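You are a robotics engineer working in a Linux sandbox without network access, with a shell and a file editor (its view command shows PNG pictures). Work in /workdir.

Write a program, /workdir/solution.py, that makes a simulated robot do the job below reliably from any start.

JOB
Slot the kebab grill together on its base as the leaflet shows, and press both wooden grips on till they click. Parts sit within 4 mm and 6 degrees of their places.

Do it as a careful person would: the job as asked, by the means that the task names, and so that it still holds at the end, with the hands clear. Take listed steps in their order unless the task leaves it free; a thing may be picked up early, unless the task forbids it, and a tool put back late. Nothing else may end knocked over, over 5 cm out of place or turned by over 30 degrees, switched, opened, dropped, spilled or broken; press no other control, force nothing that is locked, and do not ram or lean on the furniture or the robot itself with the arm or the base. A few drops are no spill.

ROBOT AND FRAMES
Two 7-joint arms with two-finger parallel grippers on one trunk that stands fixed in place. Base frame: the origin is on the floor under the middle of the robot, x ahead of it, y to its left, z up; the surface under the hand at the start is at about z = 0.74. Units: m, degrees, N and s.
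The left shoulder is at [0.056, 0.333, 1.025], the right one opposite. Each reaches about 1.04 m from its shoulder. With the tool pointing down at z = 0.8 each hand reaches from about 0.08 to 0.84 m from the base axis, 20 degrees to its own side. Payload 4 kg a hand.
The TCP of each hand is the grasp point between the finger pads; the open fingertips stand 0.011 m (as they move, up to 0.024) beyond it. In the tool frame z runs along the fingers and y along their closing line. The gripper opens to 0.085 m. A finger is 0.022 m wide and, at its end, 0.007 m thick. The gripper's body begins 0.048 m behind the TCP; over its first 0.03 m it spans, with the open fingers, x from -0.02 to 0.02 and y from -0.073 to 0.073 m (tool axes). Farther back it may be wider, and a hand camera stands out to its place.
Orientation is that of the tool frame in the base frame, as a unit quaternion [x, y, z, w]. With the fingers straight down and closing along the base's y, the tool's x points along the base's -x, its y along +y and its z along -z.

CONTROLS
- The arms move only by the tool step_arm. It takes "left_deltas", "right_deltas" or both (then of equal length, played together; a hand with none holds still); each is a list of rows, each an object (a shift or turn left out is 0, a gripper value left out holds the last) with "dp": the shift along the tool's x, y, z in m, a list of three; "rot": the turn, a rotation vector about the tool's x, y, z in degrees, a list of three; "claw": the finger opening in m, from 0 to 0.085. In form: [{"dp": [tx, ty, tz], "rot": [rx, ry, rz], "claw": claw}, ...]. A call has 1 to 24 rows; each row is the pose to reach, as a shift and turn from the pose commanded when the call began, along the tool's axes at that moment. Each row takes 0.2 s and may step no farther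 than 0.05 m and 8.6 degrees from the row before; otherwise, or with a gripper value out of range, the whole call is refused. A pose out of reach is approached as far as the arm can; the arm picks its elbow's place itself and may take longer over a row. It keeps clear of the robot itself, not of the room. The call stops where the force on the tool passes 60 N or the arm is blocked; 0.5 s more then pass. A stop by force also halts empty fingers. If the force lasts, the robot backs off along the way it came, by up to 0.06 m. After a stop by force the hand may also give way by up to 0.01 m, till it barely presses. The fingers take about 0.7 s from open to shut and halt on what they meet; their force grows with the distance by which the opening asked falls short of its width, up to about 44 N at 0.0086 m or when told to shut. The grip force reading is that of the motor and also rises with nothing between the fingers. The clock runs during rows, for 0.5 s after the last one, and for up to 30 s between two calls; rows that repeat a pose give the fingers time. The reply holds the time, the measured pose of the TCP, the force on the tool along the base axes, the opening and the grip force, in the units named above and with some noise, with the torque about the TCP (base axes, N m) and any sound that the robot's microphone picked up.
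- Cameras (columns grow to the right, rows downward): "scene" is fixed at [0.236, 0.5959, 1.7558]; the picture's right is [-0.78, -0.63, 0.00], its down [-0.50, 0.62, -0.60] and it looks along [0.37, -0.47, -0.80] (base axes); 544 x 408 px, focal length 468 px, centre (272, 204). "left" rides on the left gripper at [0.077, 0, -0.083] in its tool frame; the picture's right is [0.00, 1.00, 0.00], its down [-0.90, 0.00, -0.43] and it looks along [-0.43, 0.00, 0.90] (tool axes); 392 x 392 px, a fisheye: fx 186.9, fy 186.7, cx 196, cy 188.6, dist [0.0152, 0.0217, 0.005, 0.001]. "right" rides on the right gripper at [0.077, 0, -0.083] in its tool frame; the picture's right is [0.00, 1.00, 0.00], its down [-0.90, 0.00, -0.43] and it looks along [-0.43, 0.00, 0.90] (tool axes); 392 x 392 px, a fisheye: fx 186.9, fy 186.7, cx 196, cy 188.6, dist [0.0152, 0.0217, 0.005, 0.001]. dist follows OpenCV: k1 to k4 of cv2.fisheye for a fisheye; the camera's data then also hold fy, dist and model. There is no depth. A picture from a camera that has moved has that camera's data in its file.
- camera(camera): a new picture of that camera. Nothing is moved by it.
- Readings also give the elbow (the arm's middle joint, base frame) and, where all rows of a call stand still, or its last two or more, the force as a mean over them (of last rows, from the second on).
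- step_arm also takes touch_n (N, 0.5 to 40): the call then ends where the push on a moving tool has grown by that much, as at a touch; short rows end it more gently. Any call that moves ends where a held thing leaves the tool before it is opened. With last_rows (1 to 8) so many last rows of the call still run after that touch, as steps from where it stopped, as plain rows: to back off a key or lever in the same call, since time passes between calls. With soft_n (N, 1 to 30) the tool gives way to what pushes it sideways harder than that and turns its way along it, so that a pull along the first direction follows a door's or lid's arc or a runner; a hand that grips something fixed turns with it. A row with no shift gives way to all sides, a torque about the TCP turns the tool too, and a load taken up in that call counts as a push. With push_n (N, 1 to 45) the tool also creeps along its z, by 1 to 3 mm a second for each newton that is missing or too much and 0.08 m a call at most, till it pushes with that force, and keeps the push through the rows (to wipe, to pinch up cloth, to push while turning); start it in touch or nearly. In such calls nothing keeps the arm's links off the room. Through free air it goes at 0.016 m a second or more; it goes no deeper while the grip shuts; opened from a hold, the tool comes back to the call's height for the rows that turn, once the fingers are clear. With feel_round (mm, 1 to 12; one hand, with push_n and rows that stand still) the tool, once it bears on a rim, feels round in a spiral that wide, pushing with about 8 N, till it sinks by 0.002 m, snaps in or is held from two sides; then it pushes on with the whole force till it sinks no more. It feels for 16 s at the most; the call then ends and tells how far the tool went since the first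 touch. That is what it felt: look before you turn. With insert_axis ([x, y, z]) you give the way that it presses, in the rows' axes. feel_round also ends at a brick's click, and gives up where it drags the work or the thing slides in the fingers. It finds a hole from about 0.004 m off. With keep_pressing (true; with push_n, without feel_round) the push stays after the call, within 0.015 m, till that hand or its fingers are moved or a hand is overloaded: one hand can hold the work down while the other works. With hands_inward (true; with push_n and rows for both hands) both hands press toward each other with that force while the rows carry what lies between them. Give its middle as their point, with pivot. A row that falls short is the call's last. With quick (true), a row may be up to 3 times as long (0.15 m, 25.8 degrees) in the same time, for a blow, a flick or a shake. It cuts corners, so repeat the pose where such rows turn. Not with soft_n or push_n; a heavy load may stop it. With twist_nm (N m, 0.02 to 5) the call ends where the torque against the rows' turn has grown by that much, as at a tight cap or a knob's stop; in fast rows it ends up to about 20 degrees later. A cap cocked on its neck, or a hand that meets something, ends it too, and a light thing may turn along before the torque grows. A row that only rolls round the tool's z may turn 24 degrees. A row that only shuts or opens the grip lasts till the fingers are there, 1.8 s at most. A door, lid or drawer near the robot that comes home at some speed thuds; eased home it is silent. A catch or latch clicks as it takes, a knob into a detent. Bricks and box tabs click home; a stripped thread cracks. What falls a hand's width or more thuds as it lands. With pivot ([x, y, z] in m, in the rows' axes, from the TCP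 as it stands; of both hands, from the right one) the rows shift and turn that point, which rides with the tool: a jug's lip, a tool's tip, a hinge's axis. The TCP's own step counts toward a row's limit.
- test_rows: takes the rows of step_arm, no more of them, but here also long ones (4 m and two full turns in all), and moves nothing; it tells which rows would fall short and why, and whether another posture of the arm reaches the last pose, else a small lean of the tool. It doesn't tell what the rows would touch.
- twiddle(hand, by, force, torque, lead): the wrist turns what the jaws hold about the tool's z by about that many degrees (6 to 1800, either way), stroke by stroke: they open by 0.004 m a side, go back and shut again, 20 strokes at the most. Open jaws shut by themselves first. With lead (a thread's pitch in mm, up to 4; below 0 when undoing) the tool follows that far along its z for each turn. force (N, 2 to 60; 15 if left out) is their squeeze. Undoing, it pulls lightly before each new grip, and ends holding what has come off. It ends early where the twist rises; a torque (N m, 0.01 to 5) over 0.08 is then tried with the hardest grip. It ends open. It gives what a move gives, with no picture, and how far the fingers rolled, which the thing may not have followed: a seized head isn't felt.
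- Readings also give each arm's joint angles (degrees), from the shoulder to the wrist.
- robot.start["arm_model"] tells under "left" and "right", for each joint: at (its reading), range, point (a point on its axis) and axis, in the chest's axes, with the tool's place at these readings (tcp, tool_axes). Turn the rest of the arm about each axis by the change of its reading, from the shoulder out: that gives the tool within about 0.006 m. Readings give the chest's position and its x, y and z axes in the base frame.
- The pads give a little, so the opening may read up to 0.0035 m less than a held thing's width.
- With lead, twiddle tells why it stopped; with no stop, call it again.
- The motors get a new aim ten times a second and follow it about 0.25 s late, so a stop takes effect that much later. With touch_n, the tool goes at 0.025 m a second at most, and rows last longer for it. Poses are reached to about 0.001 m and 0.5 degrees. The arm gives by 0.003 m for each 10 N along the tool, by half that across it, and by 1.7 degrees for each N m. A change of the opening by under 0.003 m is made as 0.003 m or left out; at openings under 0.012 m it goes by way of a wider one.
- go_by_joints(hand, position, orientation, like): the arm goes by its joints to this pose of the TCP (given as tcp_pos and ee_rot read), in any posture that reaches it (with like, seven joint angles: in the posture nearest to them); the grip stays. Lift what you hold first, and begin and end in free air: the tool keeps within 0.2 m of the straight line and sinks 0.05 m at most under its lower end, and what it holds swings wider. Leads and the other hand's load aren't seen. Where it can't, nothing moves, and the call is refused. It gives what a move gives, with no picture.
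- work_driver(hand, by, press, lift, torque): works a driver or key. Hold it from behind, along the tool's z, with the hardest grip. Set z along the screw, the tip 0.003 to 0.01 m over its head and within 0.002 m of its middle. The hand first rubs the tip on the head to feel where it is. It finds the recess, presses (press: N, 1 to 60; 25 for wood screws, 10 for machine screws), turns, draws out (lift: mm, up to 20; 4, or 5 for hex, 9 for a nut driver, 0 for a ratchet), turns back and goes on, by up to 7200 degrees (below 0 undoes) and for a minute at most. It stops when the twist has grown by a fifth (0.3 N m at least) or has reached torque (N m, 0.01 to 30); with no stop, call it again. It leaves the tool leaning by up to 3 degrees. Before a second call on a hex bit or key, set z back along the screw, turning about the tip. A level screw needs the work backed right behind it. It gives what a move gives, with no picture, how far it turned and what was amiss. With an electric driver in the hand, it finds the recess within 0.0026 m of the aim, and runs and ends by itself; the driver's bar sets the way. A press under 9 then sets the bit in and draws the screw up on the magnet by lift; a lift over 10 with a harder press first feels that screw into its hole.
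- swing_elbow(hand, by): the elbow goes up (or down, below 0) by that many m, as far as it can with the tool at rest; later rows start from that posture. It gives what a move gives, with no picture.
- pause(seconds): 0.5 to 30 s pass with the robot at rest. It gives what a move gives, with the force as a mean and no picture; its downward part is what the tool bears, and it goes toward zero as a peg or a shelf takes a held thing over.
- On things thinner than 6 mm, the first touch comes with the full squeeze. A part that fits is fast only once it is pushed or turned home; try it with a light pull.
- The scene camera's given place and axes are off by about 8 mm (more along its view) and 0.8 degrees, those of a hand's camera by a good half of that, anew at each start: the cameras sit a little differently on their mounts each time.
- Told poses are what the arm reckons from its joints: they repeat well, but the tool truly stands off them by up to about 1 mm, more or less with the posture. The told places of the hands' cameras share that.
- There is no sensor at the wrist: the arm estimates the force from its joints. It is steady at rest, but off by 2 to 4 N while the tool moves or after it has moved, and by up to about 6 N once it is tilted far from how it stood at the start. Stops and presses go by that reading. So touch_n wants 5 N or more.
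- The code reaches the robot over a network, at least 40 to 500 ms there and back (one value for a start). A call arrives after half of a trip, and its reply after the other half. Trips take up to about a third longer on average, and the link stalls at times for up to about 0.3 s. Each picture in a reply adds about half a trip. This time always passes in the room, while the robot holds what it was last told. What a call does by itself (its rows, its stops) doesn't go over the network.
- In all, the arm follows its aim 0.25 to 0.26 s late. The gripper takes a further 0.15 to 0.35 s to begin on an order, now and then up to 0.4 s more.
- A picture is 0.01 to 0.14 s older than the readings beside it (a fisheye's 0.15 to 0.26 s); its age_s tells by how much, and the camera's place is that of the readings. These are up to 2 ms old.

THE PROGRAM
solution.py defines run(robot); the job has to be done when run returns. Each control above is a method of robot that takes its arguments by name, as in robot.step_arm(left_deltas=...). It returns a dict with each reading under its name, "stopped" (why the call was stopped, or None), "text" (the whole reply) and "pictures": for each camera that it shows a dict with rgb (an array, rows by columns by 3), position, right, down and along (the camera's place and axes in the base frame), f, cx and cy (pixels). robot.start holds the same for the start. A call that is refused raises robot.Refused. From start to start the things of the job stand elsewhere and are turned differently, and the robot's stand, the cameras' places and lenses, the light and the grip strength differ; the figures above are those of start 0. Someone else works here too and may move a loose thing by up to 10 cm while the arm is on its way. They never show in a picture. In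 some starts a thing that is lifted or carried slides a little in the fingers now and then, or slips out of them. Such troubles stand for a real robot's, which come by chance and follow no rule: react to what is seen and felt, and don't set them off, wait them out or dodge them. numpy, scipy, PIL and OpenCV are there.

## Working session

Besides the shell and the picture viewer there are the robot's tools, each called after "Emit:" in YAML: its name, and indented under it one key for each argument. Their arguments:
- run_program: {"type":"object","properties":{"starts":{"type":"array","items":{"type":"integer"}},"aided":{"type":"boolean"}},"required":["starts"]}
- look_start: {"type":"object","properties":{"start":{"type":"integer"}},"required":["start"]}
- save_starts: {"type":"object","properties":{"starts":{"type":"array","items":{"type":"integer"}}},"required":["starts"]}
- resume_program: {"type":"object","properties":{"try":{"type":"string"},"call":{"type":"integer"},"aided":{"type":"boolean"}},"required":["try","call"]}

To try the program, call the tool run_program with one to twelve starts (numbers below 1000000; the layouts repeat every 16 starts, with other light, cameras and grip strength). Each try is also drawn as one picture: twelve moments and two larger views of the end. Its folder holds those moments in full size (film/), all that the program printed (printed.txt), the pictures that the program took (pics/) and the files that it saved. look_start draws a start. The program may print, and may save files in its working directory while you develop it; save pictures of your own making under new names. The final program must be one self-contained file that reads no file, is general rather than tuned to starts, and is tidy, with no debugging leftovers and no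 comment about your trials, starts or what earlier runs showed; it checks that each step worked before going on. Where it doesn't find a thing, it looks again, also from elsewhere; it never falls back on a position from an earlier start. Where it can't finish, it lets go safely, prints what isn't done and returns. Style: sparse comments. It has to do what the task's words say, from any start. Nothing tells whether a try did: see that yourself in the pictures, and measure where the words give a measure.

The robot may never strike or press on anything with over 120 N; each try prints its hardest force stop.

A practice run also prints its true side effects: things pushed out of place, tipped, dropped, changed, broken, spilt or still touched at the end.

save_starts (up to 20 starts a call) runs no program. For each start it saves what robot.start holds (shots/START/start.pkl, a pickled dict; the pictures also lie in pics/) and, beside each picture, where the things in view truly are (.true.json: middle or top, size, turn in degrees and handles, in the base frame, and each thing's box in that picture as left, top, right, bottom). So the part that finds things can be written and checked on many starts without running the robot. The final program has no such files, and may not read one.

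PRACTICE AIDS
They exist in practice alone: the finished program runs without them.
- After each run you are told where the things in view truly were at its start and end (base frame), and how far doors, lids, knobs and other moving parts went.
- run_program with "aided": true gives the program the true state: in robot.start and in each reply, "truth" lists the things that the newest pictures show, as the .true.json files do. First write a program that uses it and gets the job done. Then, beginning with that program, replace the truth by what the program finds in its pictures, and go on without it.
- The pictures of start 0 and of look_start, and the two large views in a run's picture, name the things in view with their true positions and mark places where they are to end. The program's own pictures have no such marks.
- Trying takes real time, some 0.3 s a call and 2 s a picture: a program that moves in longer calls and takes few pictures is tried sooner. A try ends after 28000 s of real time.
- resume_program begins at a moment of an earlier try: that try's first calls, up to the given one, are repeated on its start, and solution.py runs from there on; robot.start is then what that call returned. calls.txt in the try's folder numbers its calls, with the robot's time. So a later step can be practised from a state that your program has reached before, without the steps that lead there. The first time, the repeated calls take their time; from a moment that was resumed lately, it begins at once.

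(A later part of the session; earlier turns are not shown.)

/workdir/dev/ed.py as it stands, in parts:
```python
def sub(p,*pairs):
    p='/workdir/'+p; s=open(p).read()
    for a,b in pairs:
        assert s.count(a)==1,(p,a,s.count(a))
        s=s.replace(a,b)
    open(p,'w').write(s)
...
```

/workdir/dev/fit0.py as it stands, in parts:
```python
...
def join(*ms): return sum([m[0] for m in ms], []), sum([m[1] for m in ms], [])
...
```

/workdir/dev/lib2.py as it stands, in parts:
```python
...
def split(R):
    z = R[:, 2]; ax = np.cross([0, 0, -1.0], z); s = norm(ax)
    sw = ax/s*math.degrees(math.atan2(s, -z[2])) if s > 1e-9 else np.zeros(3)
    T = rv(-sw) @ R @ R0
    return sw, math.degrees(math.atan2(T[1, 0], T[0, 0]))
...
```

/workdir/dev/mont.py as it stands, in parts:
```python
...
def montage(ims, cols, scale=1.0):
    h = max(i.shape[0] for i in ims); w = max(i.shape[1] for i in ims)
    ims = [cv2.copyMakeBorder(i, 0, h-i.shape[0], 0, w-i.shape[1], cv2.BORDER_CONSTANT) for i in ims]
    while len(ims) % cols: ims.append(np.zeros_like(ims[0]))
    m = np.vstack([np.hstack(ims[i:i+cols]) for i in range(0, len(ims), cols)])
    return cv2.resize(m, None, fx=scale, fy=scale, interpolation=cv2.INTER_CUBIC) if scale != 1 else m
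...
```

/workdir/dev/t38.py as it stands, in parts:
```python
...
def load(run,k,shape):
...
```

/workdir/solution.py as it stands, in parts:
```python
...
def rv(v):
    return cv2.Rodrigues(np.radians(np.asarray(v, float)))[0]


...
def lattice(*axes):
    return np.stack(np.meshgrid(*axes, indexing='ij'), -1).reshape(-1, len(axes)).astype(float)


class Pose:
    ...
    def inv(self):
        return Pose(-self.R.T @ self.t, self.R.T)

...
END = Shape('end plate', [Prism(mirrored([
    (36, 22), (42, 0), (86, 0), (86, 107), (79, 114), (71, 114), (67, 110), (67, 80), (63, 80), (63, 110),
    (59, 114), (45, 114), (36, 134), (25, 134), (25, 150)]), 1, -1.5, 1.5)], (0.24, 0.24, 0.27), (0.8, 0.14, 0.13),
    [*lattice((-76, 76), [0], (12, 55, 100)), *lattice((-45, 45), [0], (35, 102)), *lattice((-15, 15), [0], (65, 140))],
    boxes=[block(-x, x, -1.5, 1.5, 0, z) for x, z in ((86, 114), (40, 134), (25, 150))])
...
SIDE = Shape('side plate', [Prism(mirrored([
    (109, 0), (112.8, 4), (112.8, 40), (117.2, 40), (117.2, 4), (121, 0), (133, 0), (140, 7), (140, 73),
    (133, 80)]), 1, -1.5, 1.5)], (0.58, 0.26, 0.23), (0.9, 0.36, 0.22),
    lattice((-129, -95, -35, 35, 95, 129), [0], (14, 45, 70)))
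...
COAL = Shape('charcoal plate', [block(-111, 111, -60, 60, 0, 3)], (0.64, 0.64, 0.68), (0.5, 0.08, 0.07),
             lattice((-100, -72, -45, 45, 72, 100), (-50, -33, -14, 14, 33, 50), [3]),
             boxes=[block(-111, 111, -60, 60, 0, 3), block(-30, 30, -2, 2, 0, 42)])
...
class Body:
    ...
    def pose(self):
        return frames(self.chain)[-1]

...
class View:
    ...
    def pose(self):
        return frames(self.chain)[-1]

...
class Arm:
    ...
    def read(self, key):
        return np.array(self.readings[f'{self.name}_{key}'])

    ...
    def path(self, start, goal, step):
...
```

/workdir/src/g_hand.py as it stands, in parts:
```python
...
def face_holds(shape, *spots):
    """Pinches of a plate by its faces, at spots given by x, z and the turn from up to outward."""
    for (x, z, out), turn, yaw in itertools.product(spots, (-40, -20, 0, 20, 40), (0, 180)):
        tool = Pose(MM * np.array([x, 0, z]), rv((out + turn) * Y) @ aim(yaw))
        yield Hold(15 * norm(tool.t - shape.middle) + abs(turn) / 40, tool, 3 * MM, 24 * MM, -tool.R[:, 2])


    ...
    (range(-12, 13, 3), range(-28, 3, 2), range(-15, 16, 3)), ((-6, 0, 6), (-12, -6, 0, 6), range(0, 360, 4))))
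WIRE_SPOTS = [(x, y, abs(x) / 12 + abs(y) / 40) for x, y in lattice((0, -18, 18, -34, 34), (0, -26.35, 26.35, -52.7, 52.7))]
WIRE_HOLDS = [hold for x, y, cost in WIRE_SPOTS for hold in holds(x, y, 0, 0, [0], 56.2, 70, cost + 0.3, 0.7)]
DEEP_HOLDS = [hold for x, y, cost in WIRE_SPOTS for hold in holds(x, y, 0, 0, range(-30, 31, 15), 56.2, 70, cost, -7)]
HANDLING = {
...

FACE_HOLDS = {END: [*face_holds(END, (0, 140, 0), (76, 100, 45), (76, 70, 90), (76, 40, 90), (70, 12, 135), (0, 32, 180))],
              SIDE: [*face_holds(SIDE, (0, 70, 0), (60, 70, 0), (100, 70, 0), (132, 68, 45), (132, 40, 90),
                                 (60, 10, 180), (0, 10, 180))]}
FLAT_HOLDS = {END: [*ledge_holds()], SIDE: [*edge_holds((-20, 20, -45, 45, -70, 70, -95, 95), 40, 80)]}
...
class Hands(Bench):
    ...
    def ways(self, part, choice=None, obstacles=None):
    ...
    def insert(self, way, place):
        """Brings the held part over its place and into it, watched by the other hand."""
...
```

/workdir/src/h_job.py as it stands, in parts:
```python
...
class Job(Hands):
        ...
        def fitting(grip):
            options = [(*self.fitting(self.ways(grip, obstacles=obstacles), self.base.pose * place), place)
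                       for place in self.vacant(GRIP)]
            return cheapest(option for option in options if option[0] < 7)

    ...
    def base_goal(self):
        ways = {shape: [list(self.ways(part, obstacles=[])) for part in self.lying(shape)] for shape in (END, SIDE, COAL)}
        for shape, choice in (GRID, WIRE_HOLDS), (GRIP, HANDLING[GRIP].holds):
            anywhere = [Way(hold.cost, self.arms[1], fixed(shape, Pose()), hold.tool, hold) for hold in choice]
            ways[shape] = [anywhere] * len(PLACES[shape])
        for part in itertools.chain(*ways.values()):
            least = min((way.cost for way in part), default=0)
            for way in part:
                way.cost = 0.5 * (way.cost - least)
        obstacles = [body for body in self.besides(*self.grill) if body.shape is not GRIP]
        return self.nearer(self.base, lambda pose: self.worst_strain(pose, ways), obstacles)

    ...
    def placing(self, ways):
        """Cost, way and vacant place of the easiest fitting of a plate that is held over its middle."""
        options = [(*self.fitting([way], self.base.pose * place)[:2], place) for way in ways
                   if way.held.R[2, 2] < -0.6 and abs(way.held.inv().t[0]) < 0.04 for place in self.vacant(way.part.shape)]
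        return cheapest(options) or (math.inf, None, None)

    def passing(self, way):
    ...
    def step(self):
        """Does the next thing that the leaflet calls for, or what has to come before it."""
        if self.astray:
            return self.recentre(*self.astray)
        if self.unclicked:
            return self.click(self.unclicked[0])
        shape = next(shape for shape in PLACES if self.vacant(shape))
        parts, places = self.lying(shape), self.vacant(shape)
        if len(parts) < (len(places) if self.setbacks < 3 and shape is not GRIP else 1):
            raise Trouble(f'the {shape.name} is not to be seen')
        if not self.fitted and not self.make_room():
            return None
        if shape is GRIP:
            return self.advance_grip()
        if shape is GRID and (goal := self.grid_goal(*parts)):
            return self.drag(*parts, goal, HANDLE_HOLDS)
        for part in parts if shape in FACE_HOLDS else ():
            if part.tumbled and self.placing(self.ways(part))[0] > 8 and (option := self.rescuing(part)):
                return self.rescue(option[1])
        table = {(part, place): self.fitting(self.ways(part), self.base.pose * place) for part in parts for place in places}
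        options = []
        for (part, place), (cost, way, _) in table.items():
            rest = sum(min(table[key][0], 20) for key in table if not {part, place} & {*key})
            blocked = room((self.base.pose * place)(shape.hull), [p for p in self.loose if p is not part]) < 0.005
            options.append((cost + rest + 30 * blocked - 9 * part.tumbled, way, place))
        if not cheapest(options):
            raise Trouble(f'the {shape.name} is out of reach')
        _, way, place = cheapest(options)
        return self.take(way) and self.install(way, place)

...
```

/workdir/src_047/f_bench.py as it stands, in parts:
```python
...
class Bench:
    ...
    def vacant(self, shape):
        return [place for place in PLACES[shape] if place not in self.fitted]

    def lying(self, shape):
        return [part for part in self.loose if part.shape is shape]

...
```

```bash
cd /workdir && cp -r src src_051 && ./mk.sh final && awk 'length>120 {print FILENAME": "FNR": "length}' src/*.py; python3 -m pyflakes solution.py 2>&1 | head; python3 - <<'E'
import re,ast,collections
s=open('/workdir/solution.py').read()
t=ast.parse(s)
names=collections.Counter(re.findall(r'[A-Za-z_][A-Za-z_0-9]*',s))
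print([n for n in {x.name for x in ast.walk(t) if isinstance(x,(ast.FunctionDef,ast.ClassDef))}|{x.id for x in ast.walk(t) if isinstance(x,ast.Name)}|{x.attr for x in ast.walk(t) if isinstance(x,ast.Attribute) and isinstance(x.ctx,ast.Store)} if names[n]==1 and n not in dir(__builtins__)])
E
cat src/f_bench.py
```

```text
1844 clean.py
src/f_bench.py: 42: 123
src/g_hand.py: 53: 124
src/g_hand.py: 66: 123
src/h_job.py: 127: 122
src/h_job.py: 192: 123
src/h_job.py: 295: 124
python3.13: No module named pyflakes
['run', '__call__']
# What is where

AREA = (0.26, 0.92), (-0.6, 0.6)
STATIONS = (0.56, 0.27, 1.08, 0, 20), (0.5, 0.22, 1.0, 100, 5), (0.45, 0.06, 1.0, 10, 25), (0.62, 0.18, 1.0, -130, 0)
RESTS = {BASE: [resting(BASE, floor=6.5)], COAL: [resting(COAL)], SIDE: [resting(SIDE, floor=12)],
         END: [resting(END, floor=12)], GRIP: [resting(GRIP, 90)], GRID: [resting(GRID)]}
# The heights in mm at which a fallen part may come to rest.
FLOORS = {END: (0, 14, 28, 42, 90), SIDE: (0, 14, 28, 42, 52, 90), COAL: (0, 14, 28, 55, 80, 105, 130),
          GRID: range(0, 150, 12), GRIP: (0, 6, 14, 26, 40, 58, 122, 135, 148)}
# How far a fitted part can be off its place: mm along and degrees about its own axes.
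PLAY = {END: (0.8, 0.4, 0.2, 1.5, 0.1, 0.2), SIDE: (0.6, 0.5, 0.3, 0.5, 0.15, 0.3), COAL: (1.5, 2, 0.4, 0.5, 0.5, 1),
        GRID: (3, 3, 0.5, 0.5, 0.5, 1.5), GRIP: (1, 1.5, 1, 1, 1, 0.5)}
BRACED = 0.5, 0.2, 0.2, 0.2, 0.1, 0.2
TURNS = Pose(), HALF_TURN


def fixed(shape, pose):
    return Body(shape, Link(pose))


def centre(body):
    return body.pose(body.shape.middle)


def around(point, distance):
    return [(k - distance, k + distance) for k in point[:2]]


def hand(tool, gap):
    return tool(np.concatenate(hand_points(round(gap, 3))))


def hand_room(tool, gap, bodies):
    points = hand(tool, gap)
    return room(points, bodies) if points[:, 2].min() > TABLE - 0.003 else 0.0


def footing(part):
    """The frame in which a part's holds are given; for a grip, that of the face on which it lies."""
    if part.shape is not GRIP:
        return part.pose
    R = max((part.pose.R @ rv(turn) for turn in (0 * X, 90 * X, 180 * X, -90 * X, 90 * Y, -90 * Y)), key=lambda R: R[2, 2])
    if not part.tumbled:
        return flat(*centre(part)[:2], TABLE, heading(R[:, 0]))
    return Pose(centre(part) + R[:, 2] * ((part.pose(GRIP.rim) - centre(part)) @ R[:, 2]).min(), R)


def on_end(grip):
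    return abs(footing(grip).R[:, 2] @ grip.pose.R[:, 0]) > 0.7


def darkness(views, pose, line, across):
    """The evidence, for or against, of a dark line on a grip in the views that face it."""
    total = 0.0
    for view in views:
        sight = pose.inv()(view.pose.t) - line.mean(0)
        facing = np.cross(X, across) @ sight / norm(sight)
        uv = view.project(pose(line + np.arange(-3.5, 3.6, 0.5)[:, None, None] * MM * across))
        if facing > 0.3 and view.shows(uv).all():
            light = np.median(np.log(sample(view.image, uv).sum(2) + 0.05), 1)
            dip = (np.minimum(light[:5], light[10:]) - light[5:10]).max()
            total += (min(dip, 0.3) - 0.08) * min(1, 0.15 * facing / norm(sight)) ** 2
    return total


def rolled_right(views, grip, others):
    """Of the four ways a grip can rest on a long face, the one that shows its seam and slot where they are."""
    x = np.arange(-22, 23, 4) * MM
    lines = [(lattice(x, [0.011], [0.016]), -Z), (lattice(x, [-0.011], [0.016]), Z), (lattice(x, [0], [0]), -Y)]
    bodies = []
    for roll in (0, 90, 180, 270):
        pose = footing(grip) * resting(GRIP, roll).shifted(-TABLE * Z)
        body = loosen(Body(GRIP, Link(pose), tumbled=grip.tumbled), 3, 2)
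        refit(views, [body], others)
        body.rating = (0.3 * body.score + sum(darkness(views, body.pose, *line) for line in lines)
                       + 0.03 * grip.pose.near(pose, 0.01, 20))
        bodies.append(body)
    return best_of(bodies)


def right_way_up(views, plate):
    """A side plate's outline is much the same upside down; its row of holes tells which it is."""
    def holed(pose):
        total = 0.0
        for view in views:
            uv = view.project(pose(VENTS + np.array([0, -0.012, 0.012])[:, None, None] * X))
            hole, *metal = sample(view.image, uv)
            total += norm(hole - metal, axis=2).min(0).clip(0, 0.2) @ view.shows(uv).all(0)
        return total

    plate.chain[0].renew(max(plate.pose, plate.pose * Pose(SIDE.hi[2] * Z, rv(180 * X)), key=holed))


class Bench:
    """The two arms and what their cameras know of the table."""

    def __init__(self, robot):
        readings = dict(robot.start)
        self.robot = robot
        self.arms = [Arm(robot, readings, name) for name in ('left', 'right')]
        self.base, self.fitted, self.loose, self.clicked = None, {}, [], set()
        self.furniture, self.doubtful, self.ground = [], [], None

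    def other(self, arm):
        return self.arms[arm is self.arms[0]]

    @property
    def grill(self):
        return [self.base, *self.fitted.values()]

    @property
    def unclicked(self):
        return [place for place in PLACES[GRIP] if place in self.fitted and place not in self.clicked]

    @property
    def astray(self):
        """The grid merely lies on the plates, and a knock can shift it."""
        return [place for place in PLACES[GRID] if place in self.fitted and norm(self.offset(place)) > 0.003]

    def offset(self, place):
        part = self.fitted[place]
        return centre(part) - (self.base.pose * place)(part.shape.middle)

    def besides(self, *bodies):
        return [body for body in (*self.grill, *self.loose, *self.furniture) if body and body not in bodies]

    def vacant(self, shape):
        return [place for place in PLACES[shape] if place not in self.fitted]

    def lying(self, shape):
        return [part for part in self.loose if part.shape is shape]

    def enter(self, shape, place):
        self.fitted[place] = Body(shape, self.base.chain[0], Link(place, PLAY[shape]))
        for socket in PLACES[END] * (shape is SIDE):
            self.fitted[socket].chain[1].renew(socket, BRACED)
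        return self.fitted[place]

    def look(self, arm):
        picture = self.robot.camera(camera=arm.name)['pictures'][arm.name]
        return View(picture, arm.mount, [(a.pose, a.gap) for a in (arm, self.other(arm))])

    def tour(self, number):
        """Pictures of the whole table, each time from other spots."""
        views, aside = [], 0.06 * (number > 0) * rz(140 * number) @ X
        for arm in self.arms:
            self.other(arm).park()
            for x, y, z, head, lean in STATIONS:
                arm.travel(Pose(aside + [x, y * arm.side, z], aim(head * arm.side, lean)), claw=0.0)
                views.append(self.look(arm))
        self.arms[-1].park()
        return views

    def find(self, shape, views):
        part = search(views, shape, RESTS[shape], AREA, self.besides())
        return part if part and part.rating > 0.55 else None

    def find_fallen(self, shape, views, region):
        part = self.find(shape, views)
        if part and part.rating > 0.8:
            return part
        rests = tumbles(shape, 30 if shape is GRIP else 12, FLOORS[shape])
        region = np.clip(region, self.ground.min(0).T - [[0.04], [0.1]], self.ground.max(0).T + 0.2)
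        fallen = search(views, shape, rests, region, self.besides(), tumbled=True)
        if fallen and shape is SIDE:
            right_way_up(views, fallen)
        return fallen if fallen and fallen.rating > (part.rating + 0.08 if part else 0.68) else part

    def gather(self, views, *shapes):
        for shape in shapes:
            part = self.find(shape, views)
            if not part:
                raise Trouble(f'the {shape.name} is not to be seen')
            self.loose.append(part)

    def survey(self, views):
        """Finds the base and all parts as they are laid out, and corrects the cameras' mounts."""
        self.base, self.loose, self.furniture = None, [], []
        self.base = self.find(BASE, views)
        if not self.base:
            raise Trouble('the base is not to be seen')
        fit(views, [self.base], reaches=(10, 7, 5, 3, 2))
        self.gather(views, SIDE, SIDE, END, END)
        middle = np.mean([centre(plate) for plate in self.loose], 0)
        self.furniture = [fixed(RACK, flat(*middle[:2], TABLE, self.loose[0].pose.yaw))]
        self.gather(views, GRID, COAL, GRIP, GRIP)
        for _ in range(2):
            fit(views, [self.base, *self.loose], reaches=(10, 7, 5, 4, 3, 2))
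        corners = np.concatenate([body.pose(body.shape.rim) for body in self.besides()])
        self.ground = cv2.convexHull(corners[:, :2].astype(np.float32))
        for arm in self.arms:
            arm.mount.renew(arm.mount.pose)
            arm.bound = (arm.side * corners[:, 1]).max() + 0.15

    def review(self, views, region):
        """Keeps the parts that are still where they were and searches for the others."""
        self.locate(self.base, views)
        self.fitted = {place: part for place, part in self.fitted.items() if part.score > 0.3 or part.seen < 40}
        self.loose = [part for part in self.loose if part not in self.doubtful and self.track(part, views) > 0.55]
        for shape in PLACES:
            for place in self.vacant(shape):
                if len(self.vacant(shape)) > len(self.lying(shape)):
                    self.enter(shape, place)
                    self.track(self.base, views)
                    self.confirm(place, 0.5)
            for _ in range(len(self.vacant(shape)) - len(self.lying(shape))):
                part = self.find_fallen(shape, views, region)
                if not part:
                    break
                self.loose.append(part)
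                self.doubtful.append(part)

    def confirm(self, place, score):
        """A part counts as fitted only if it has been seen to sit in its place."""
        part = self.fitted[place]
        if part.score < score or norm(self.offset(place)) > 0.004 or not part.pose.near(self.base.pose * place, 1, 6):
            del self.fitted[place]
        return place in self.fitted

    def track(self, part, views, held=()):
        """Refits a part, or the whole grill, near its known pose and tells how well it matches there."""
        loosen(part, 4, 2)
        bodies = self.grill if part is self.base else [part]
        refit(views, bodies, [*self.besides(*bodies), *held])
        return sum(body.matched for body in bodies) / (sum(body.seen for body in bodies) + 4)

    def whereabouts(self, part, views, held):
        """Poses to which a part may have been moved. A half-built grill shows best by its side plates."""
        grill = self.grill if part is self.base else [part]
        others, region = [*self.besides(*grill), *held], around(centre(part), 0.18)
        sides = [place for place in PLACES[SIDE] if self.fitted.get(place) in grill]
        shape, rests = (SIDE, [resting(SIDE, floor=52)]) if sides else (part.shape, RESTS[part.shape])
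        found = search(views, shape, rests, region, others)
        if not found or found.rating < (0.55 if len(grill) == 1 else 0):
            return []
        turn = HALF_TURN if part is self.base and found.pose.R[:, 0] @ part.pose.R[:, 0] < 0 else Pose()
        pose = found.pose * turn
        return [flat(*(pose * place.inv()).t[:2], TABLE, pose.yaw) for place in sides] or [pose]

    def locate(self, part, views, held=()):
        """Corrects a part's pose; if it has been moved, finds it round about."""
        def moved_to(pose, tumbled):
            part.chain[0].renew(pose)
            part.tumbled = tumbled
            for link, x in plays.items():
                link.set(x)
            return self.track(part, views, held)

        plays = {body.chain[1]: body.chain[1].x for body in self.fitted.values()}
        options = [(self.track(part, views, held), part.pose, part.tumbled)]
        if options[0][0] < 0.88:
            for pose in self.whereabouts(part, views, held):
                options.append((moved_to(pose, False) - 0.08, part.pose, False))
            if max(moved_to(*max(options, key=lambda option: option[0])[1:]), part.score) < 0.45:
                raise Trouble(f'the {part.shape.name} is not where it was')
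```

```bash
cd /workdir && python3 - <<'E'
import sys; sys.path.insert(0,'dev')
from ed import *
sub('src/f_bench.py',("""    R = max((part.pose.R @ rv(turn) for turn in (0 * X, 90 * X, 180 * X, -90 * X, 90 * Y, -90 * Y)), key=lambda R: R[2, 2])
""","""    turns = 0 * X, 90 * X, 180 * X, -90 * X, 90 * Y, -90 * Y
    R = max((part.pose.R @ rv(turn) for turn in turns), key=lambda R: R[2, 2])
"""))
sub('src/g_hand.py',("""WIRE_SPOTS = [(x, y, abs(x) / 12 + abs(y) / 40) for x, y in lattice((0, -18, 18, -34, 34), (0, -26.35, 26.35, -52.7, 52.7))]
""","""WIRE_SPOTS = [(x, y, abs(x) / 12 + abs(y) / 40)
              for x, y in lattice((0, -18, 18, -34, 34), (0, -26.35, 26.35, -52.7, 52.7))]
"""),
("""FACE_HOLDS = {END: [*face_holds(END, (0, 140, 0), (76, 100, 45), (76, 70, 90), (76, 40, 90), (70, 12, 135), (0, 32, 180))],
""","""FACE_HOLDS = {END: [*face_holds(END, (0, 140, 0), (76, 100, 45), (76, 70, 90), (76, 40, 90),
                                (70, 12, 135), (0, 32, 180))],
"""))
sub('src/h_job.py',("""        ways = {shape: [list(self.ways(part, obstacles=[])) for part in self.lying(shape)] for shape in (END, SIDE, COAL)}
""","""        ways = {shape: [list(self.ways(part, obstacles=[])) for part in self.lying(shape)]
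                for shape in (END, SIDE, COAL)}
"""),
("""        options = [(*self.fitting([way], self.base.pose * place)[:2], place) for way in ways
                   if way.held.R[2, 2] < -0.6 and abs(way.held.inv().t[0]) < 0.04 for place in self.vacant(way.part.shape)]
""","""        options = [(*self.fitting([way], self.base.pose * place)[:2], place)
                   for way in ways if way.held.R[2, 2] < -0.6 and abs(way.held.inv().t[0]) < 0.04
                   for place in self.vacant(way.part.shape)]
"""),
("""        table = {(part, place): self.fitting(self.ways(part), self.base.pose * place) for part in parts for place in places}
""","""        table = {(part, place): self.fitting(self.ways(part), self.base.pose * place)
                 for part in parts for place in places}
"""))
E
./mk.sh final; awk 'length>120 {print FILENAME": "FNR": "length}' solution.py; python3 -c "import solution"; md5sum solution.py; cp solution.py final_052.py
```

```text
1850 clean.py
0fec29665a851cbe015163ba411130ed  solution.py
```

Emit:
run_program:
  starts: [60,61,62,63,64,65,66,67,68,69,70,71]

```text
start 60: the program ran to its end; ended at 1232 s after 891 calls; force stops 0; side effects: none; picture: runs/052_start60/film.png
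truly, at the start (base frame, m): grill base middle [0.597, -0.008, 0.758], turned -163.0 degrees; grill end plate middle [0.582, 0.29, 0.827], turned 0.0 degrees; grill end plate middle [0.646, 0.29, 0.827], turned 0.0 degrees; grill side plate middle [0.454, 0.29, 0.792], turned -90.0 degrees; grill side plate middle [0.518, 0.29, 0.792], turned -90.0 degrees; charcoal plate middle [0.442, -0.353, 0.761], turned 86.0 degrees; wire grid middle [0.641, -0.297, 0.759], turned -78.0 degrees; wooden grip middle [0.39, 0.128, 0.751], turned 177.0 degrees; wooden grip middle [0.373, -0.128, 0.751], turned -142.0 degrees
truly, at the end (base frame, m): grill base middle [0.57, -0.024, 0.758], turned -163.0 degrees; grill end plate middle [0.68, 0.01, 0.827], turned 17.0 degrees; grill end plate middle [0.46, -0.058, 0.827], turned -163.0 degrees; grill side plate middle [0.589, -0.085, 0.832], turned -163.0 degrees; grill side plate middle [0.551, 0.037, 0.832], turned -163.0 degrees; charcoal plate middle [0.57, -0.023, 0.816], turned 17.0 degrees; wire grid middle [0.569, -0.023, 0.887], turned 17.0 degrees; wooden grip middle [0.68, 0.01, 0.9], turned -163.0 degrees; wooden grip middle [0.461, -0.058, 0.9], turned 17.0 degrees
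Setback: the part slipped out of the fingers
The grill is put together.

start 61: the program ran to its end; ended at 1830 s after 1054 calls; force stops 0; side effects: none; picture: runs/052_start61/film.png
truly, at the start (base frame, m): grill base middle [0.716, 0.04, 0.758], turned -3.0 degrees; grill end plate middle [0.682, 0.34, 0.827], turned 0.0 degrees; grill end plate middle [0.746, 0.34, 0.827], turned 0.0 degrees; grill side plate middle [0.554, 0.34, 0.792], turned -90.0 degrees; grill side plate middle [0.618, 0.34, 0.792], turned -90.0 degrees; charcoal plate middle [0.53, -0.298, 0.761], turned -82.0 degrees; wire grid middle [0.759, -0.303, 0.759], turned 96.0 degrees; wooden grip middle [0.508, 0.178, 0.751], turned -180.0 degrees; wooden grip middle [0.511, -0.101, 0.751], turned 35.0 degrees
truly, at the end (base frame, m): grill base middle [0.62, 0.043, 0.758], turned -3.0 degrees; grill end plate middle [0.735, 0.039, 0.827], turned 177.0 degrees; grill end plate middle [0.506, 0.049, 0.827], turned 177.0 degrees; grill side plate middle [0.617, -0.02, 0.832], turned 177.0 degrees; grill side plate middle [0.623, 0.107, 0.832], turned 177.0 degrees; charcoal plate middle [0.622, 0.043, 0.816], turned 177.0 degrees; wire grid middle [0.621, 0.045, 0.887], turned 177.0 degrees; wooden grip middle [0.506, 0.049, 0.9], turned -3.0 degrees; wooden grip middle [0.735, 0.039, 0.9], turned 177.0 degrees
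Setback: the part slipped out of the fingers
Setback: the part slipped out of the fingers
The grill is put together.

start 62: the program ran to its end; ended at 1974 s after 1273 calls; force stops 0; side effects: none; picture: runs/052_start62/film.png
truly, at the start (base frame, m): grill base middle [0.611, 0.047, 0.758], turned -85.0 degrees; grill end plate middle [0.582, 0.39, 0.827], turned 0.0 degrees; grill end plate middle [0.646, 0.39, 0.827], turned 0.0 degrees; grill side plate middle [0.454, 0.39, 0.792], turned -90.0 degrees; grill side plate middle [0.518, 0.39, 0.792], turned -90.0 degrees; charcoal plate middle [0.427, -0.275, 0.761], turned -103.0 degrees; wire grid middle [0.663, -0.25, 0.759], turned -94.0 degrees; wooden grip middle [0.449, -0.033, 0.751], turned -152.0 degrees; wooden grip middle [0.4, 0.156, 0.751], turned -62.0 degrees
truly, at the end (base frame, m): grill base middle [0.611, 0.046, 0.758], turned -85.0 degrees; grill end plate middle [0.6, 0.16, 0.827], turned -85.0 degrees; grill end plate middle [0.621, -0.068, 0.827], turned -85.0 degrees; grill side plate middle [0.547, 0.041, 0.832], turned 95.0 degrees; grill side plate middle [0.674, 0.052, 0.832], turned 95.0 degrees; charcoal plate middle [0.61, 0.046, 0.816], turned -84.0 degrees; wire grid middle [0.609, 0.046, 0.887], turned -85.0 degrees; wooden grip middle [0.6, 0.16, 0.9], turned 94.0 degrees; wooden grip middle [0.62, -0.068, 0.9], turned 95.0 degrees
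Setback: the part slipped out of the fingers
Setback: the wooden grip does not go in
The grill is put together.

start 63: the program ran to its end; ended at 1580 s after 934 calls; force stops 0; side effects: none; picture: runs/052_start63/film.png
truly, at the start (base frame, m): grill base middle [0.657, 0.042, 0.758], turned -8.0 degrees; grill end plate middle [0.632, 0.34, 0.827], turned 0.0 degrees; grill end plate middle [0.696, 0.34, 0.827], turned 0.0 degrees; grill side plate middle [0.504, 0.34, 0.792], turned -90.0 degrees; grill side plate middle [0.568, 0.34, 0.792], turned -90.0 degrees; charcoal plate middle [0.487, -0.307, 0.761], turned -96.0 degrees; wire grid middle [0.679, -0.207, 0.759], turned -80.0 degrees; wooden grip middle [0.431, 0.076, 0.751], turned 164.0 degrees; wooden grip middle [0.46, -0.108, 0.751], turned 180.0 degrees
truly, at the end (base frame, m): grill base middle [0.6, 0.053, 0.758], turned -8.0 degrees; grill end plate middle [0.487, 0.07, 0.827], turned 172.0 degrees; grill end plate middle [0.714, 0.039, 0.827], turned 172.0 degrees; grill side plate middle [0.592, -0.009, 0.832], turned 172.0 degrees; grill side plate middle [0.609, 0.118, 0.832], turned 172.0 degrees; charcoal plate middle [0.602, 0.055, 0.816], turned 172.0 degrees; wire grid middle [0.6, 0.055, 0.887], turned -8.0 degrees; wooden grip middle [0.487, 0.07, 0.9], turned -8.0 degrees; wooden grip middle [0.714, 0.039, 0.9], turned 172.0 degrees
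The grill is put together.

start 64: the program ran to its end; ended at 1546 s after 933 calls; force stops 0; side effects: none; picture: runs/052_start64/film.png
truly, at the start (base frame, m): grill base middle [0.721, 0.007, 0.758], turned 177.0 degrees; grill end plate middle [0.682, 0.34, 0.827], turned 0.0 degrees; grill end plate middle [0.746, 0.34, 0.827], turned 0.0 degrees; grill side plate middle [0.554, 0.34, 0.792], turned -90.0 degrees; grill side plate middle [0.618, 0.34, 0.792], turned -90.0 degrees; charcoal plate middle [0.571, -0.324, 0.761], turned 73.0 degrees; wire grid middle [0.78, -0.256, 0.759], turned 90.0 degrees; wooden grip middle [0.494, 0.004, 0.751], turned 159.0 degrees; wooden grip middle [0.505, -0.113, 0.751], turned 96.0 degrees
truly, at the end (base frame, m): grill base middle [0.619, 0.027, 0.758], turned 177.0 degrees; grill end plate middle [0.733, 0.022, 0.827], turned 177.0 degrees; grill end plate middle [0.504, 0.033, 0.827], turned 177.0 degrees; grill side plate middle [0.616, -0.037, 0.832], turned 177.0 degrees; grill side plate middle [0.622, 0.091, 0.832], turned 177.0 degrees; charcoal plate middle [0.619, 0.026, 0.816], turned -3.0 degrees; wire grid middle [0.618, 0.028, 0.887], turned 177.0 degrees; wooden grip middle [0.733, 0.022, 0.9], turned 177.0 degrees; wooden grip middle [0.504, 0.033, 0.9], turned -3.0 degrees
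The grill is put together.

start 65: the program ran to its end; ended at 2004 s after 1053 calls; force stops 0; side effects: none; picture: runs/052_start65/film.png
truly, at the start (base frame, m): grill base middle [0.555, 0.038, 0.758], turned -90.0 degrees; grill end plate middle [0.532, 0.39, 0.827], turned 0.0 degrees; grill end plate middle [0.596, 0.39, 0.827], turned 0.0 degrees; grill side plate middle [0.404, 0.39, 0.792], turned -90.0 degrees; grill side plate middle [0.468, 0.39, 0.792], turned -90.0 degrees; charcoal plate middle [0.397, -0.285, 0.761], turned -105.0 degrees; wire grid middle [0.606, -0.283, 0.759], turned -100.0 degrees; wooden grip middle [0.403, 0.025, 0.751], turned -98.0 degrees; wooden grip middle [0.329, -0.006, 0.751], turned -4.0 degrees
truly, at the end (base frame, m): grill base middle [0.557, 0.036, 0.758], turned -90.0 degrees; grill end plate middle [0.557, 0.151, 0.827], turned -90.0 degrees; grill end plate middle [0.556, -0.079, 0.827], turned -90.0 degrees; grill side plate middle [0.444, 0.198, 0.741], turned -148.0 degrees; grill side plate middle [0.621, 0.036, 0.832], turned -90.0 degrees; charcoal plate middle [0.397, -0.285, 0.761], turned -105.0 degrees; wire grid middle [0.606, -0.283, 0.759], turned -100.0 degrees; wooden grip middle [0.403, 0.025, 0.751], turned -98.0 degrees; wooden grip middle [0.329, -0.006, 0.751], turned -4.0 degrees
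Setback: the part slipped out of the fingers
Setback: the part slipped out of the fingers
Setback: the part slipped out of the fingers
Setback: the part slipped out of the fingers
Setback: the part slipped out of the fingers
Setback: the part slipped out of the fingers
Setback: the part slipped out of the fingers
Setback: the part slipped out of the fingers
Not done: side plate not fitted, charcoal plate not fitted, wire grid not fitted, wooden grip not fitted, wooden grip not fitted

start 66: the program ran to its end; ended at 1176 s after 869 calls; force stops 0; side effects: none; picture: runs/052_start66/film.png
truly, at the start (base frame, m): grill base middle [0.663, -0.05, 0.758], turned -96.0 degrees; grill end plate middle [0.682, 0.29, 0.827], turned 0.0 degrees; grill end plate middle [0.746, 0.29, 0.827], turned 0.0 degrees; grill side plate middle [0.554, 0.29, 0.792], turned -90.0 degrees; grill side plate middle [0.618, 0.29, 0.792], turned -90.0 degrees; charcoal plate middle [0.528, -0.351, 0.761], turned -98.0 degrees; wire grid middle [0.735, -0.42, 0.759], turned -74.0 degrees; wooden grip middle [0.822, -0.063, 0.751], turned 139.0 degrees; wooden grip middle [0.516, -0.154, 0.751], turned -3.0 degrees
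truly, at the end (base frame, m): grill base middle [0.663, -0.05, 0.758], turned -96.0 degrees; grill end plate middle [0.65, -0.164, 0.827], turned 84.0 degrees; grill end plate middle [0.675, 0.064, 0.827], turned 84.0 degrees; grill side plate middle [0.726, -0.057, 0.832], turned -96.0 degrees; grill side plate middle [0.598, -0.043, 0.832], turned -96.0 degrees; charcoal plate middle [0.663, -0.05, 0.816], turned -96.0 degrees; wire grid middle [0.664, -0.049, 0.887], turned -96.0 degrees; wooden grip middle [0.675, 0.064, 0.9], turned -97.0 degrees; wooden grip middle [0.65, -0.164, 0.9], turned 84.0 degrees
The grill is put together.

start 67: the program ran to its end; ended at 1349 s after 964 calls; force stops 0; side effects: none; picture: runs/052_start67/film.png
truly, at the start (base frame, m): grill base middle [0.719, -0.021, 0.758], turned -90.0 degrees; grill end plate middle [0.682, 0.29, 0.827], turned 0.0 degrees; grill end plate middle [0.746, 0.29, 0.827], turned 0.0 degrees; grill side plate middle [0.554, 0.29, 0.792], turned -90.0 degrees; grill side plate middle [0.618, 0.29, 0.792], turned -90.0 degrees; charcoal plate middle [0.53, -0.312, 0.761], turned -83.0 degrees; wire grid middle [0.747, -0.417, 0.759], turned 116.0 degrees; wooden grip middle [0.484, 0.25, 0.751], turned -13.0 degrees; wooden grip middle [0.563, -0.066, 0.751], turned 47.0 degrees
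truly, at the end (base frame, m): grill base middle [0.657, -0.024, 0.758], turned -91.0 degrees; grill end plate middle [0.659, 0.091, 0.827], turned -91.0 degrees; grill end plate middle [0.655, -0.139, 0.827], turned 89.0 degrees; grill side plate middle [0.593, -0.023, 0.832], turned 89.0 degrees; grill side plate middle [0.721, -0.025, 0.832], turned -91.0 degrees; charcoal plate middle [0.658, -0.023, 0.816], turned -91.0 degrees; wire grid middle [0.658, -0.023, 0.887], turned 89.0 degrees; wooden grip middle [0.659, 0.091, 0.9], turned -91.0 degrees; wooden grip middle [0.655, -0.139, 0.9], turned 89.0 degrees
Setback: the wire grid hangs askew in the fingers
The grill is put together.

start 68: the program ran to its end; ended at 1884 s after 1311 calls; force stops 0; side effects: none; picture: runs/052_start68/film.png
truly, at the start (base frame, m): grill base middle [0.525, 0.031, 0.758], turned 177.0 degrees; grill end plate middle [0.532, 0.29, 0.827], turned 0.0 degrees; grill end plate middle [0.596, 0.29, 0.827], turned 0.0 degrees; grill side plate middle [0.404, 0.29, 0.792], turned -90.0 degrees; grill side plate middle [0.468, 0.29, 0.792], turned -90.0 degrees; charcoal plate middle [0.438, -0.432, 0.761], turned -87.0 degrees; wire grid middle [0.659, -0.253, 0.759], turned -101.0 degrees; wooden grip middle [0.345, 0.198, 0.751], turned 62.0 degrees; wooden grip middle [0.501, -0.248, 0.751], turned 35.0 degrees; leaflet middle [0.876, -0.222, 0.873], turned -91.0 degrees
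truly, at the end (base frame, m): grill base middle [0.525, 0.031, 0.758], turned 177.0 degrees; grill end plate middle [0.411, 0.038, 0.827], turned 177.0 degrees; grill end plate middle [0.64, 0.027, 0.827], turned 177.0 degrees; grill side plate middle [0.528, 0.096, 0.832], turned 177.0 degrees; grill side plate middle [0.522, -0.032, 0.832], turned 177.0 degrees; charcoal plate middle [0.526, 0.032, 0.816], turned 177.0 degrees; wire grid middle [0.524, 0.033, 0.887], turned -4.0 degrees; wooden grip middle [0.411, 0.038, 0.9], turned -3.0 degrees; wooden grip middle [0.64, 0.027, 0.9], turned -3.0 degrees
Setback: the part slipped out of the fingers
Setback: the part slipped out of the fingers
Setback: the part slipped out of the fingers
Setback: the part slipped out of the fingers
The grill is put together.

start 69: the program ran to its end; ended at 1613 s after 804 calls; force stops 0; side effects: none; picture: runs/052_start69/film.png
truly, at the start (base frame, m): grill base middle [0.58, 0.068, 0.758], turned 85.0 degrees; grill end plate middle [0.582, 0.39, 0.827], turned 0.0 degrees; grill end plate middle [0.646, 0.39, 0.827], turned 0.0 degrees; grill side plate middle [0.454, 0.39, 0.792], turned -90.0 degrees; grill side plate middle [0.518, 0.39, 0.792], turned -90.0 degrees; charcoal plate middle [0.434, -0.257, 0.761], turned -97.0 degrees; wire grid middle [0.673, -0.372, 0.759], turned 5.0 degrees; wooden grip middle [0.377, 0.199, 0.751], turned -132.0 degrees; wooden grip middle [0.43, 0.107, 0.751], turned -167.0 degrees; leaflet middle [0.912, -0.085, 0.873], turned -92.0 degrees
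truly, at the end (base frame, m): grill base middle [0.58, 0.068, 0.758], turned 85.0 degrees; grill end plate middle [0.591, 0.183, 0.827], turned -95.0 degrees; grill end plate middle [0.57, -0.046, 0.827], turned -95.0 degrees; grill side plate middle [0.644, 0.063, 0.832], turned -95.0 degrees; grill side plate middle [0.516, 0.074, 0.832], turned -95.0 degrees; charcoal plate middle [0.58, 0.069, 0.816], turned -95.0 degrees; wire grid middle [0.685, -0.012, 0.819], turned -90.0 degrees; wooden grip middle [0.377, 0.199, 0.751], turned -132.0 degrees; wooden grip middle [0.43, 0.107, 0.751], turned -167.0 degrees
Setback: the part slipped out of the fingers
Setback: the wire grid is out of reach
Setback: the wire grid is not to be seen
Setback: the wire grid is not to be seen
Setback: the wire grid is out of reach
Setback: the wire grid is out of reach
Setback: the wire grid is out of reach
Not done: wire grid not fitted, wooden grip not fitted, wooden grip not fitted

start 70: the program ran to its end; ended at 2372 s after 1431 calls; force stops 0; side effects: none; picture: runs/052_start70/film.png
truly, at the start (base frame, m): grill base middle [0.68, 0.12, 0.758], turned -90.0 degrees; grill end plate middle [0.682, 0.44, 0.827], turned 0.0 degrees; grill end plate middle [0.746, 0.44, 0.827], turned 0.0 degrees; grill side plate middle [0.554, 0.44, 0.792], turned -90.0 degrees; grill side plate middle [0.618, 0.44, 0.792], turned -90.0 degrees; charcoal plate middle [0.559, -0.173, 0.761], turned -79.0 degrees; wire grid middle [0.797, -0.159, 0.759], turned 91.0 degrees; wooden grip middle [0.487, 0.285, 0.751], turned -138.0 degrees; wooden grip middle [0.52, 0.187, 0.751], turned 143.0 degrees
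truly, at the end (base frame, m): grill base middle [0.615, 0.12, 0.758], turned -89.0 degrees; grill end plate middle [0.611, 0.235, 0.827], turned -89.0 degrees; grill end plate middle [0.617, 0.006, 0.827], turned -89.0 degrees; grill side plate middle [0.55, 0.119, 0.832], turned 91.0 degrees; grill side plate middle [0.678, 0.122, 0.832], turned -88.0 degrees; charcoal plate middle [0.614, 0.12, 0.816], turned -89.0 degrees; wire grid middle [0.614, 0.123, 0.887], turned 92.0 degrees; wooden grip middle [0.617, 0.006, 0.9], turned 91.0 degrees; wooden grip middle [0.611, 0.235, 0.9], turned 91.0 degrees
Setback: the part slipped out of the fingers
Setback: the part slipped out of the fingers
Setback: the part slipped out of the fingers
Setback: the part slipped out of the fingers
The grill is put together.

start 71: the program ran to its end; ended at 1361 s after 814 calls; force stops 0; side effects: none; picture: runs/052_start71/film.png
truly, at the start (base frame, m): grill base middle [0.597, -0.118, 0.758], turned 77.0 degrees; grill end plate middle [0.532, 0.24, 0.827], turned 0.0 degrees; grill end plate middle [0.596, 0.24, 0.827], turned 0.0 degrees; grill side plate middle [0.404, 0.24, 0.792], turned -90.0 degrees; grill side plate middle [0.468, 0.24, 0.792], turned -90.0 degrees; charcoal plate middle [0.39, -0.419, 0.761], turned -90.0 degrees; wire grid middle [0.602, -0.475, 0.759], turned -165.0 degrees; wooden grip middle [0.4, -0.097, 0.751], turned -50.0 degrees; wooden grip middle [0.401, -0.215, 0.751], turned -70.0 degrees
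truly, at the end (base frame, m): grill base middle [0.597, -0.118, 0.758], turned 77.0 degrees; grill end plate middle [0.571, -0.23, 0.827], turned -103.0 degrees; grill end plate middle [0.622, -0.005, 0.827], turned -103.0 degrees; grill side plate middle [0.66, -0.132, 0.832], turned -103.0 degrees; grill side plate middle [0.535, -0.104, 0.832], turned 77.0 degrees; charcoal plate middle [0.598, -0.118, 0.816], turned -103.0 degrees; wire grid middle [0.598, -0.116, 0.887], turned -103.0 degrees; wooden grip middle [0.571, -0.23, 0.9], turned 77.0 degrees; wooden grip middle [0.622, -0.005, 0.9], turned 77.0 degrees
The grill is put together.
```

```bash
cd /workdir; ls runs/052_start65 runs/052_start65/film; ls runs/052_start65/pics | wc -l; ls runs/052_start65/pics | tail -4; cat runs/052_start65/printed.txt | head -3; cat runs/052_start65/pics/$(ls runs/052_start65/pics | grep json | tail -1) | head -c 700
```

```text
runs/052_start65:
calls.txt
film
film.png
pics
printed.txt
solution.py

runs/052_start65/film:
00_0s.png
01_59s.png
02_112s.png
03_209s.png
04_292s.png
05_452s.png
06_620s.png
07_928s.png
08_1107s.png
09_1405s.png
10_1657s.png
11_2004s.png
258
991_right.json
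991_right.png
996_right.json
996_right.png
Setback: the part slipped out of the fingers
Setback: the part slipped out of the fingers
Setback: the part slipped out of the fingers
{"position": [0.54, -0.0697, 1.0836], "right": [0.7672, 0.6415, 0.001], "down": [0.5784, -0.6925, 0.4313], "along": [0.2774, -0.3303, -0.9022], "f": 186.9, "cx": 196.0, "cy": 188.6, "fy": 186.7, "dist": [0.0152, 0.0217, 0.005, 0.001], "model": "fisheye", "age_s": 0.224}
```

View /workdir/runs/052_start65/film.png

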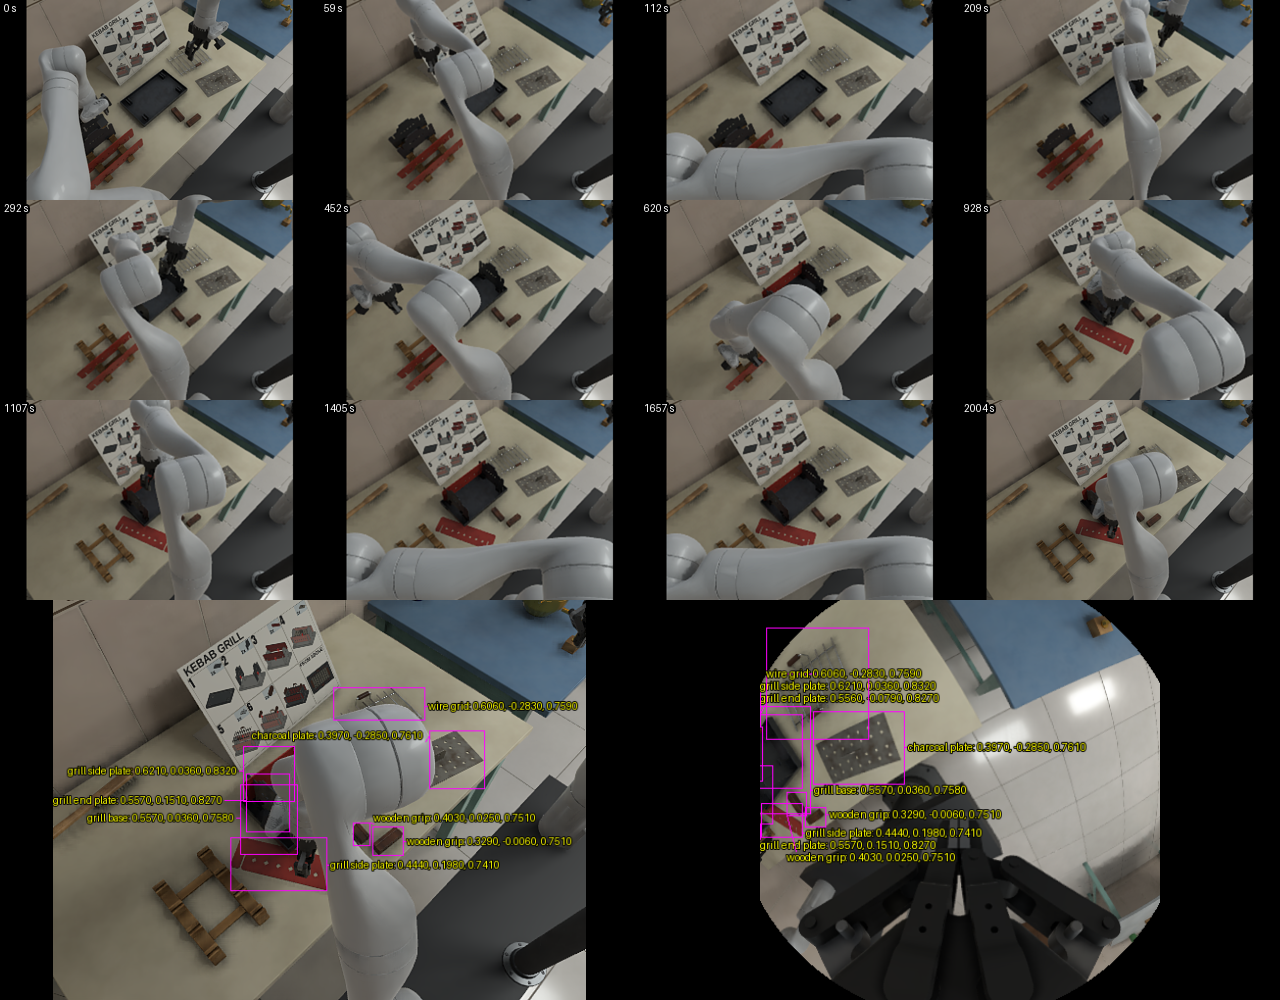

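View /workdir/runs/052_start69/film.png

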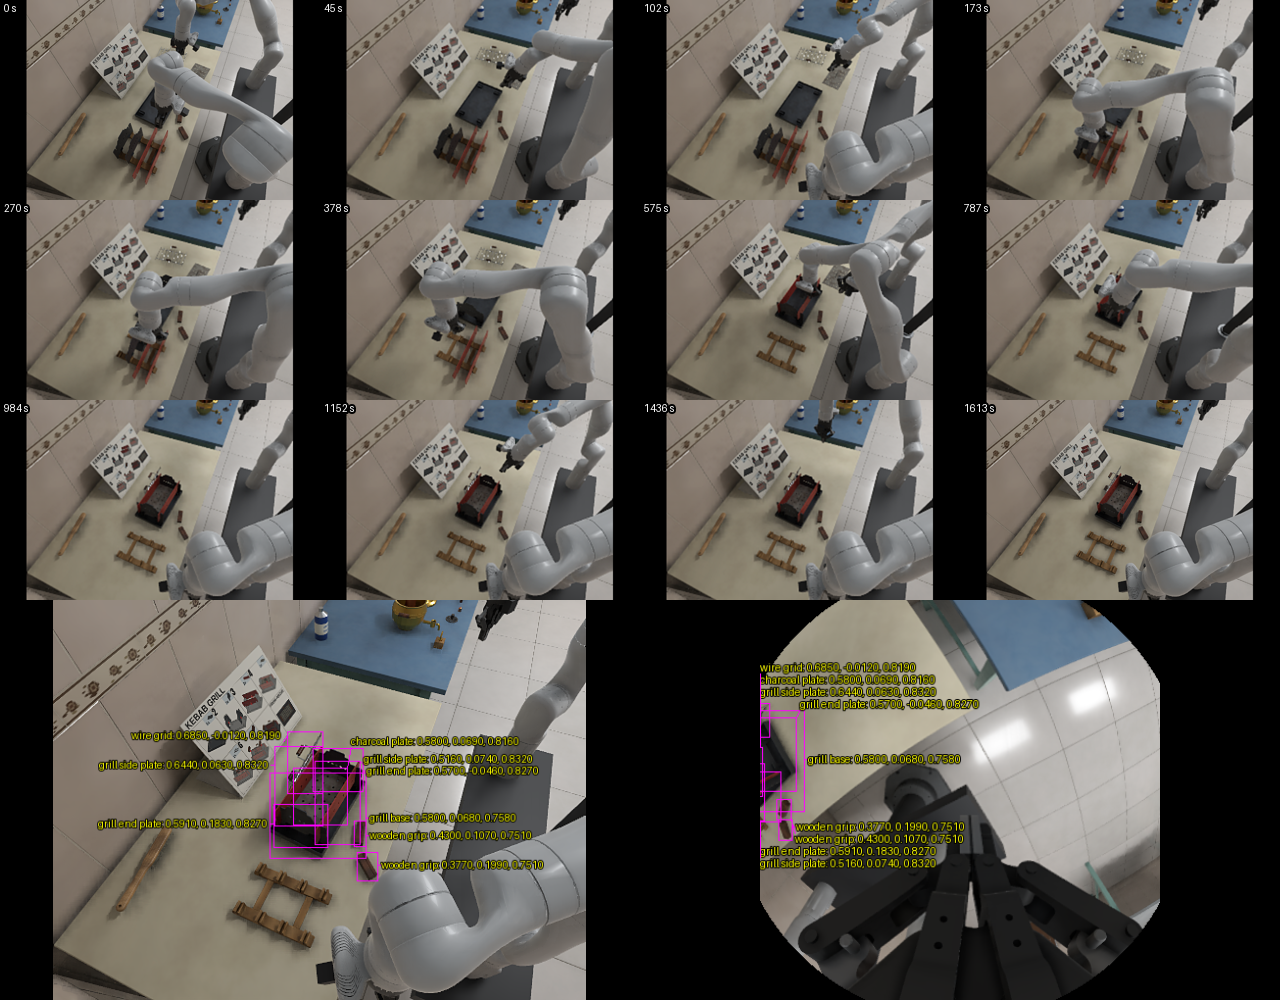

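```bash
cd /workdir && cat > dev/sb.py <<'E'
# for runs of the final build: the picture before each later tour and two of that tour
import sys,glob,json,cv2,numpy as np
sys.path.insert(0,'/workdir/dev'); from mont import montage
ims=[]
for run in sys.argv[3:]:
    F=sorted(glob.glob(f'/workdir/runs/{run}/pics/*.json'),key=lambda f:int(f.split('/')[-1].split('_')[0]))
    F=[f for f in F if not f.split('/')[-1].startswith('000')]
    T={int(l.split()[0]):float(l.split()[1]) for l in open(f'/workdir/runs/{run}/calls.txt')}
    side=''.join(f.split('_')[-1][0] for f in F); N=[int(f.split('/')[-1].split('_')[0]) for f in F]
    P=np.array([json.load(open(f))['position'] for f in F])
    k=8
    while k<=len(F)-8:
        if side[k:k+8]=='llllrrrr' and abs(P[k:k+8,2]-P[:8,2]).max()<0.01:
            print(run,'tour at call',N[k],'t',T.get(N[k]),'prev call',N[k-1],T.get(N[k-1]))
            for i in eval(sys.argv[1]):
                im=(255*(cv2.imread(F[k+i][:-4]+'png')[:300]/255.)**0.7).astype(np.uint8); cv2.putText(im,'%s %d'%(run[-2:],N[k+i]),(4,22),0,0.8,(0,255,255),2); ims.append(im)
            k+=8
        else: k+=1
cv2.imwrite('/workdir/v/m.png',montage(ims,6,float(sys.argv[2])))
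E
python3 dev/sb.py "(-1,0)" 0.66 052_start60 052_start61 052_start62 052_start67 052_start68 052_start70
```

```text
052_start60 tour at call 443 t 636.0 prev call 420 601.5
052_start61 tour at call 590 t 1050.9 prev call 573 1006.2
052_start61 tour at call 671 t 1198.6 prev call 652 1165.5
052_start62 tour at call 607 t 956.5 prev call 584 915.4
052_start62 tour at call 1207 t 1880.3 prev call 1143 1742.9
052_start67 tour at call 588 t 836.3 prev call 569 812.9
052_start68 tour at call 661 t 889.8 prev call 639 854.6
052_start68 tour at call 745 t 1052.4 prev call 723 1017.9
052_start68 tour at call 865 t 1272.7 prev call 841 1225.3
052_start68 tour at call 1171 t 1706.8 prev call 1152 1666.2
052_start70 tour at call 513 t 873.2 prev call 490 830.5
052_start70 tour at call 804 t 1361.6 prev call 781 1312.4
052_start70 tour at call 994 t 1681.8 prev call 971 1631.2
052_start70 tour at call 1293 t 2166.2 prev call 1271 2123.3
```

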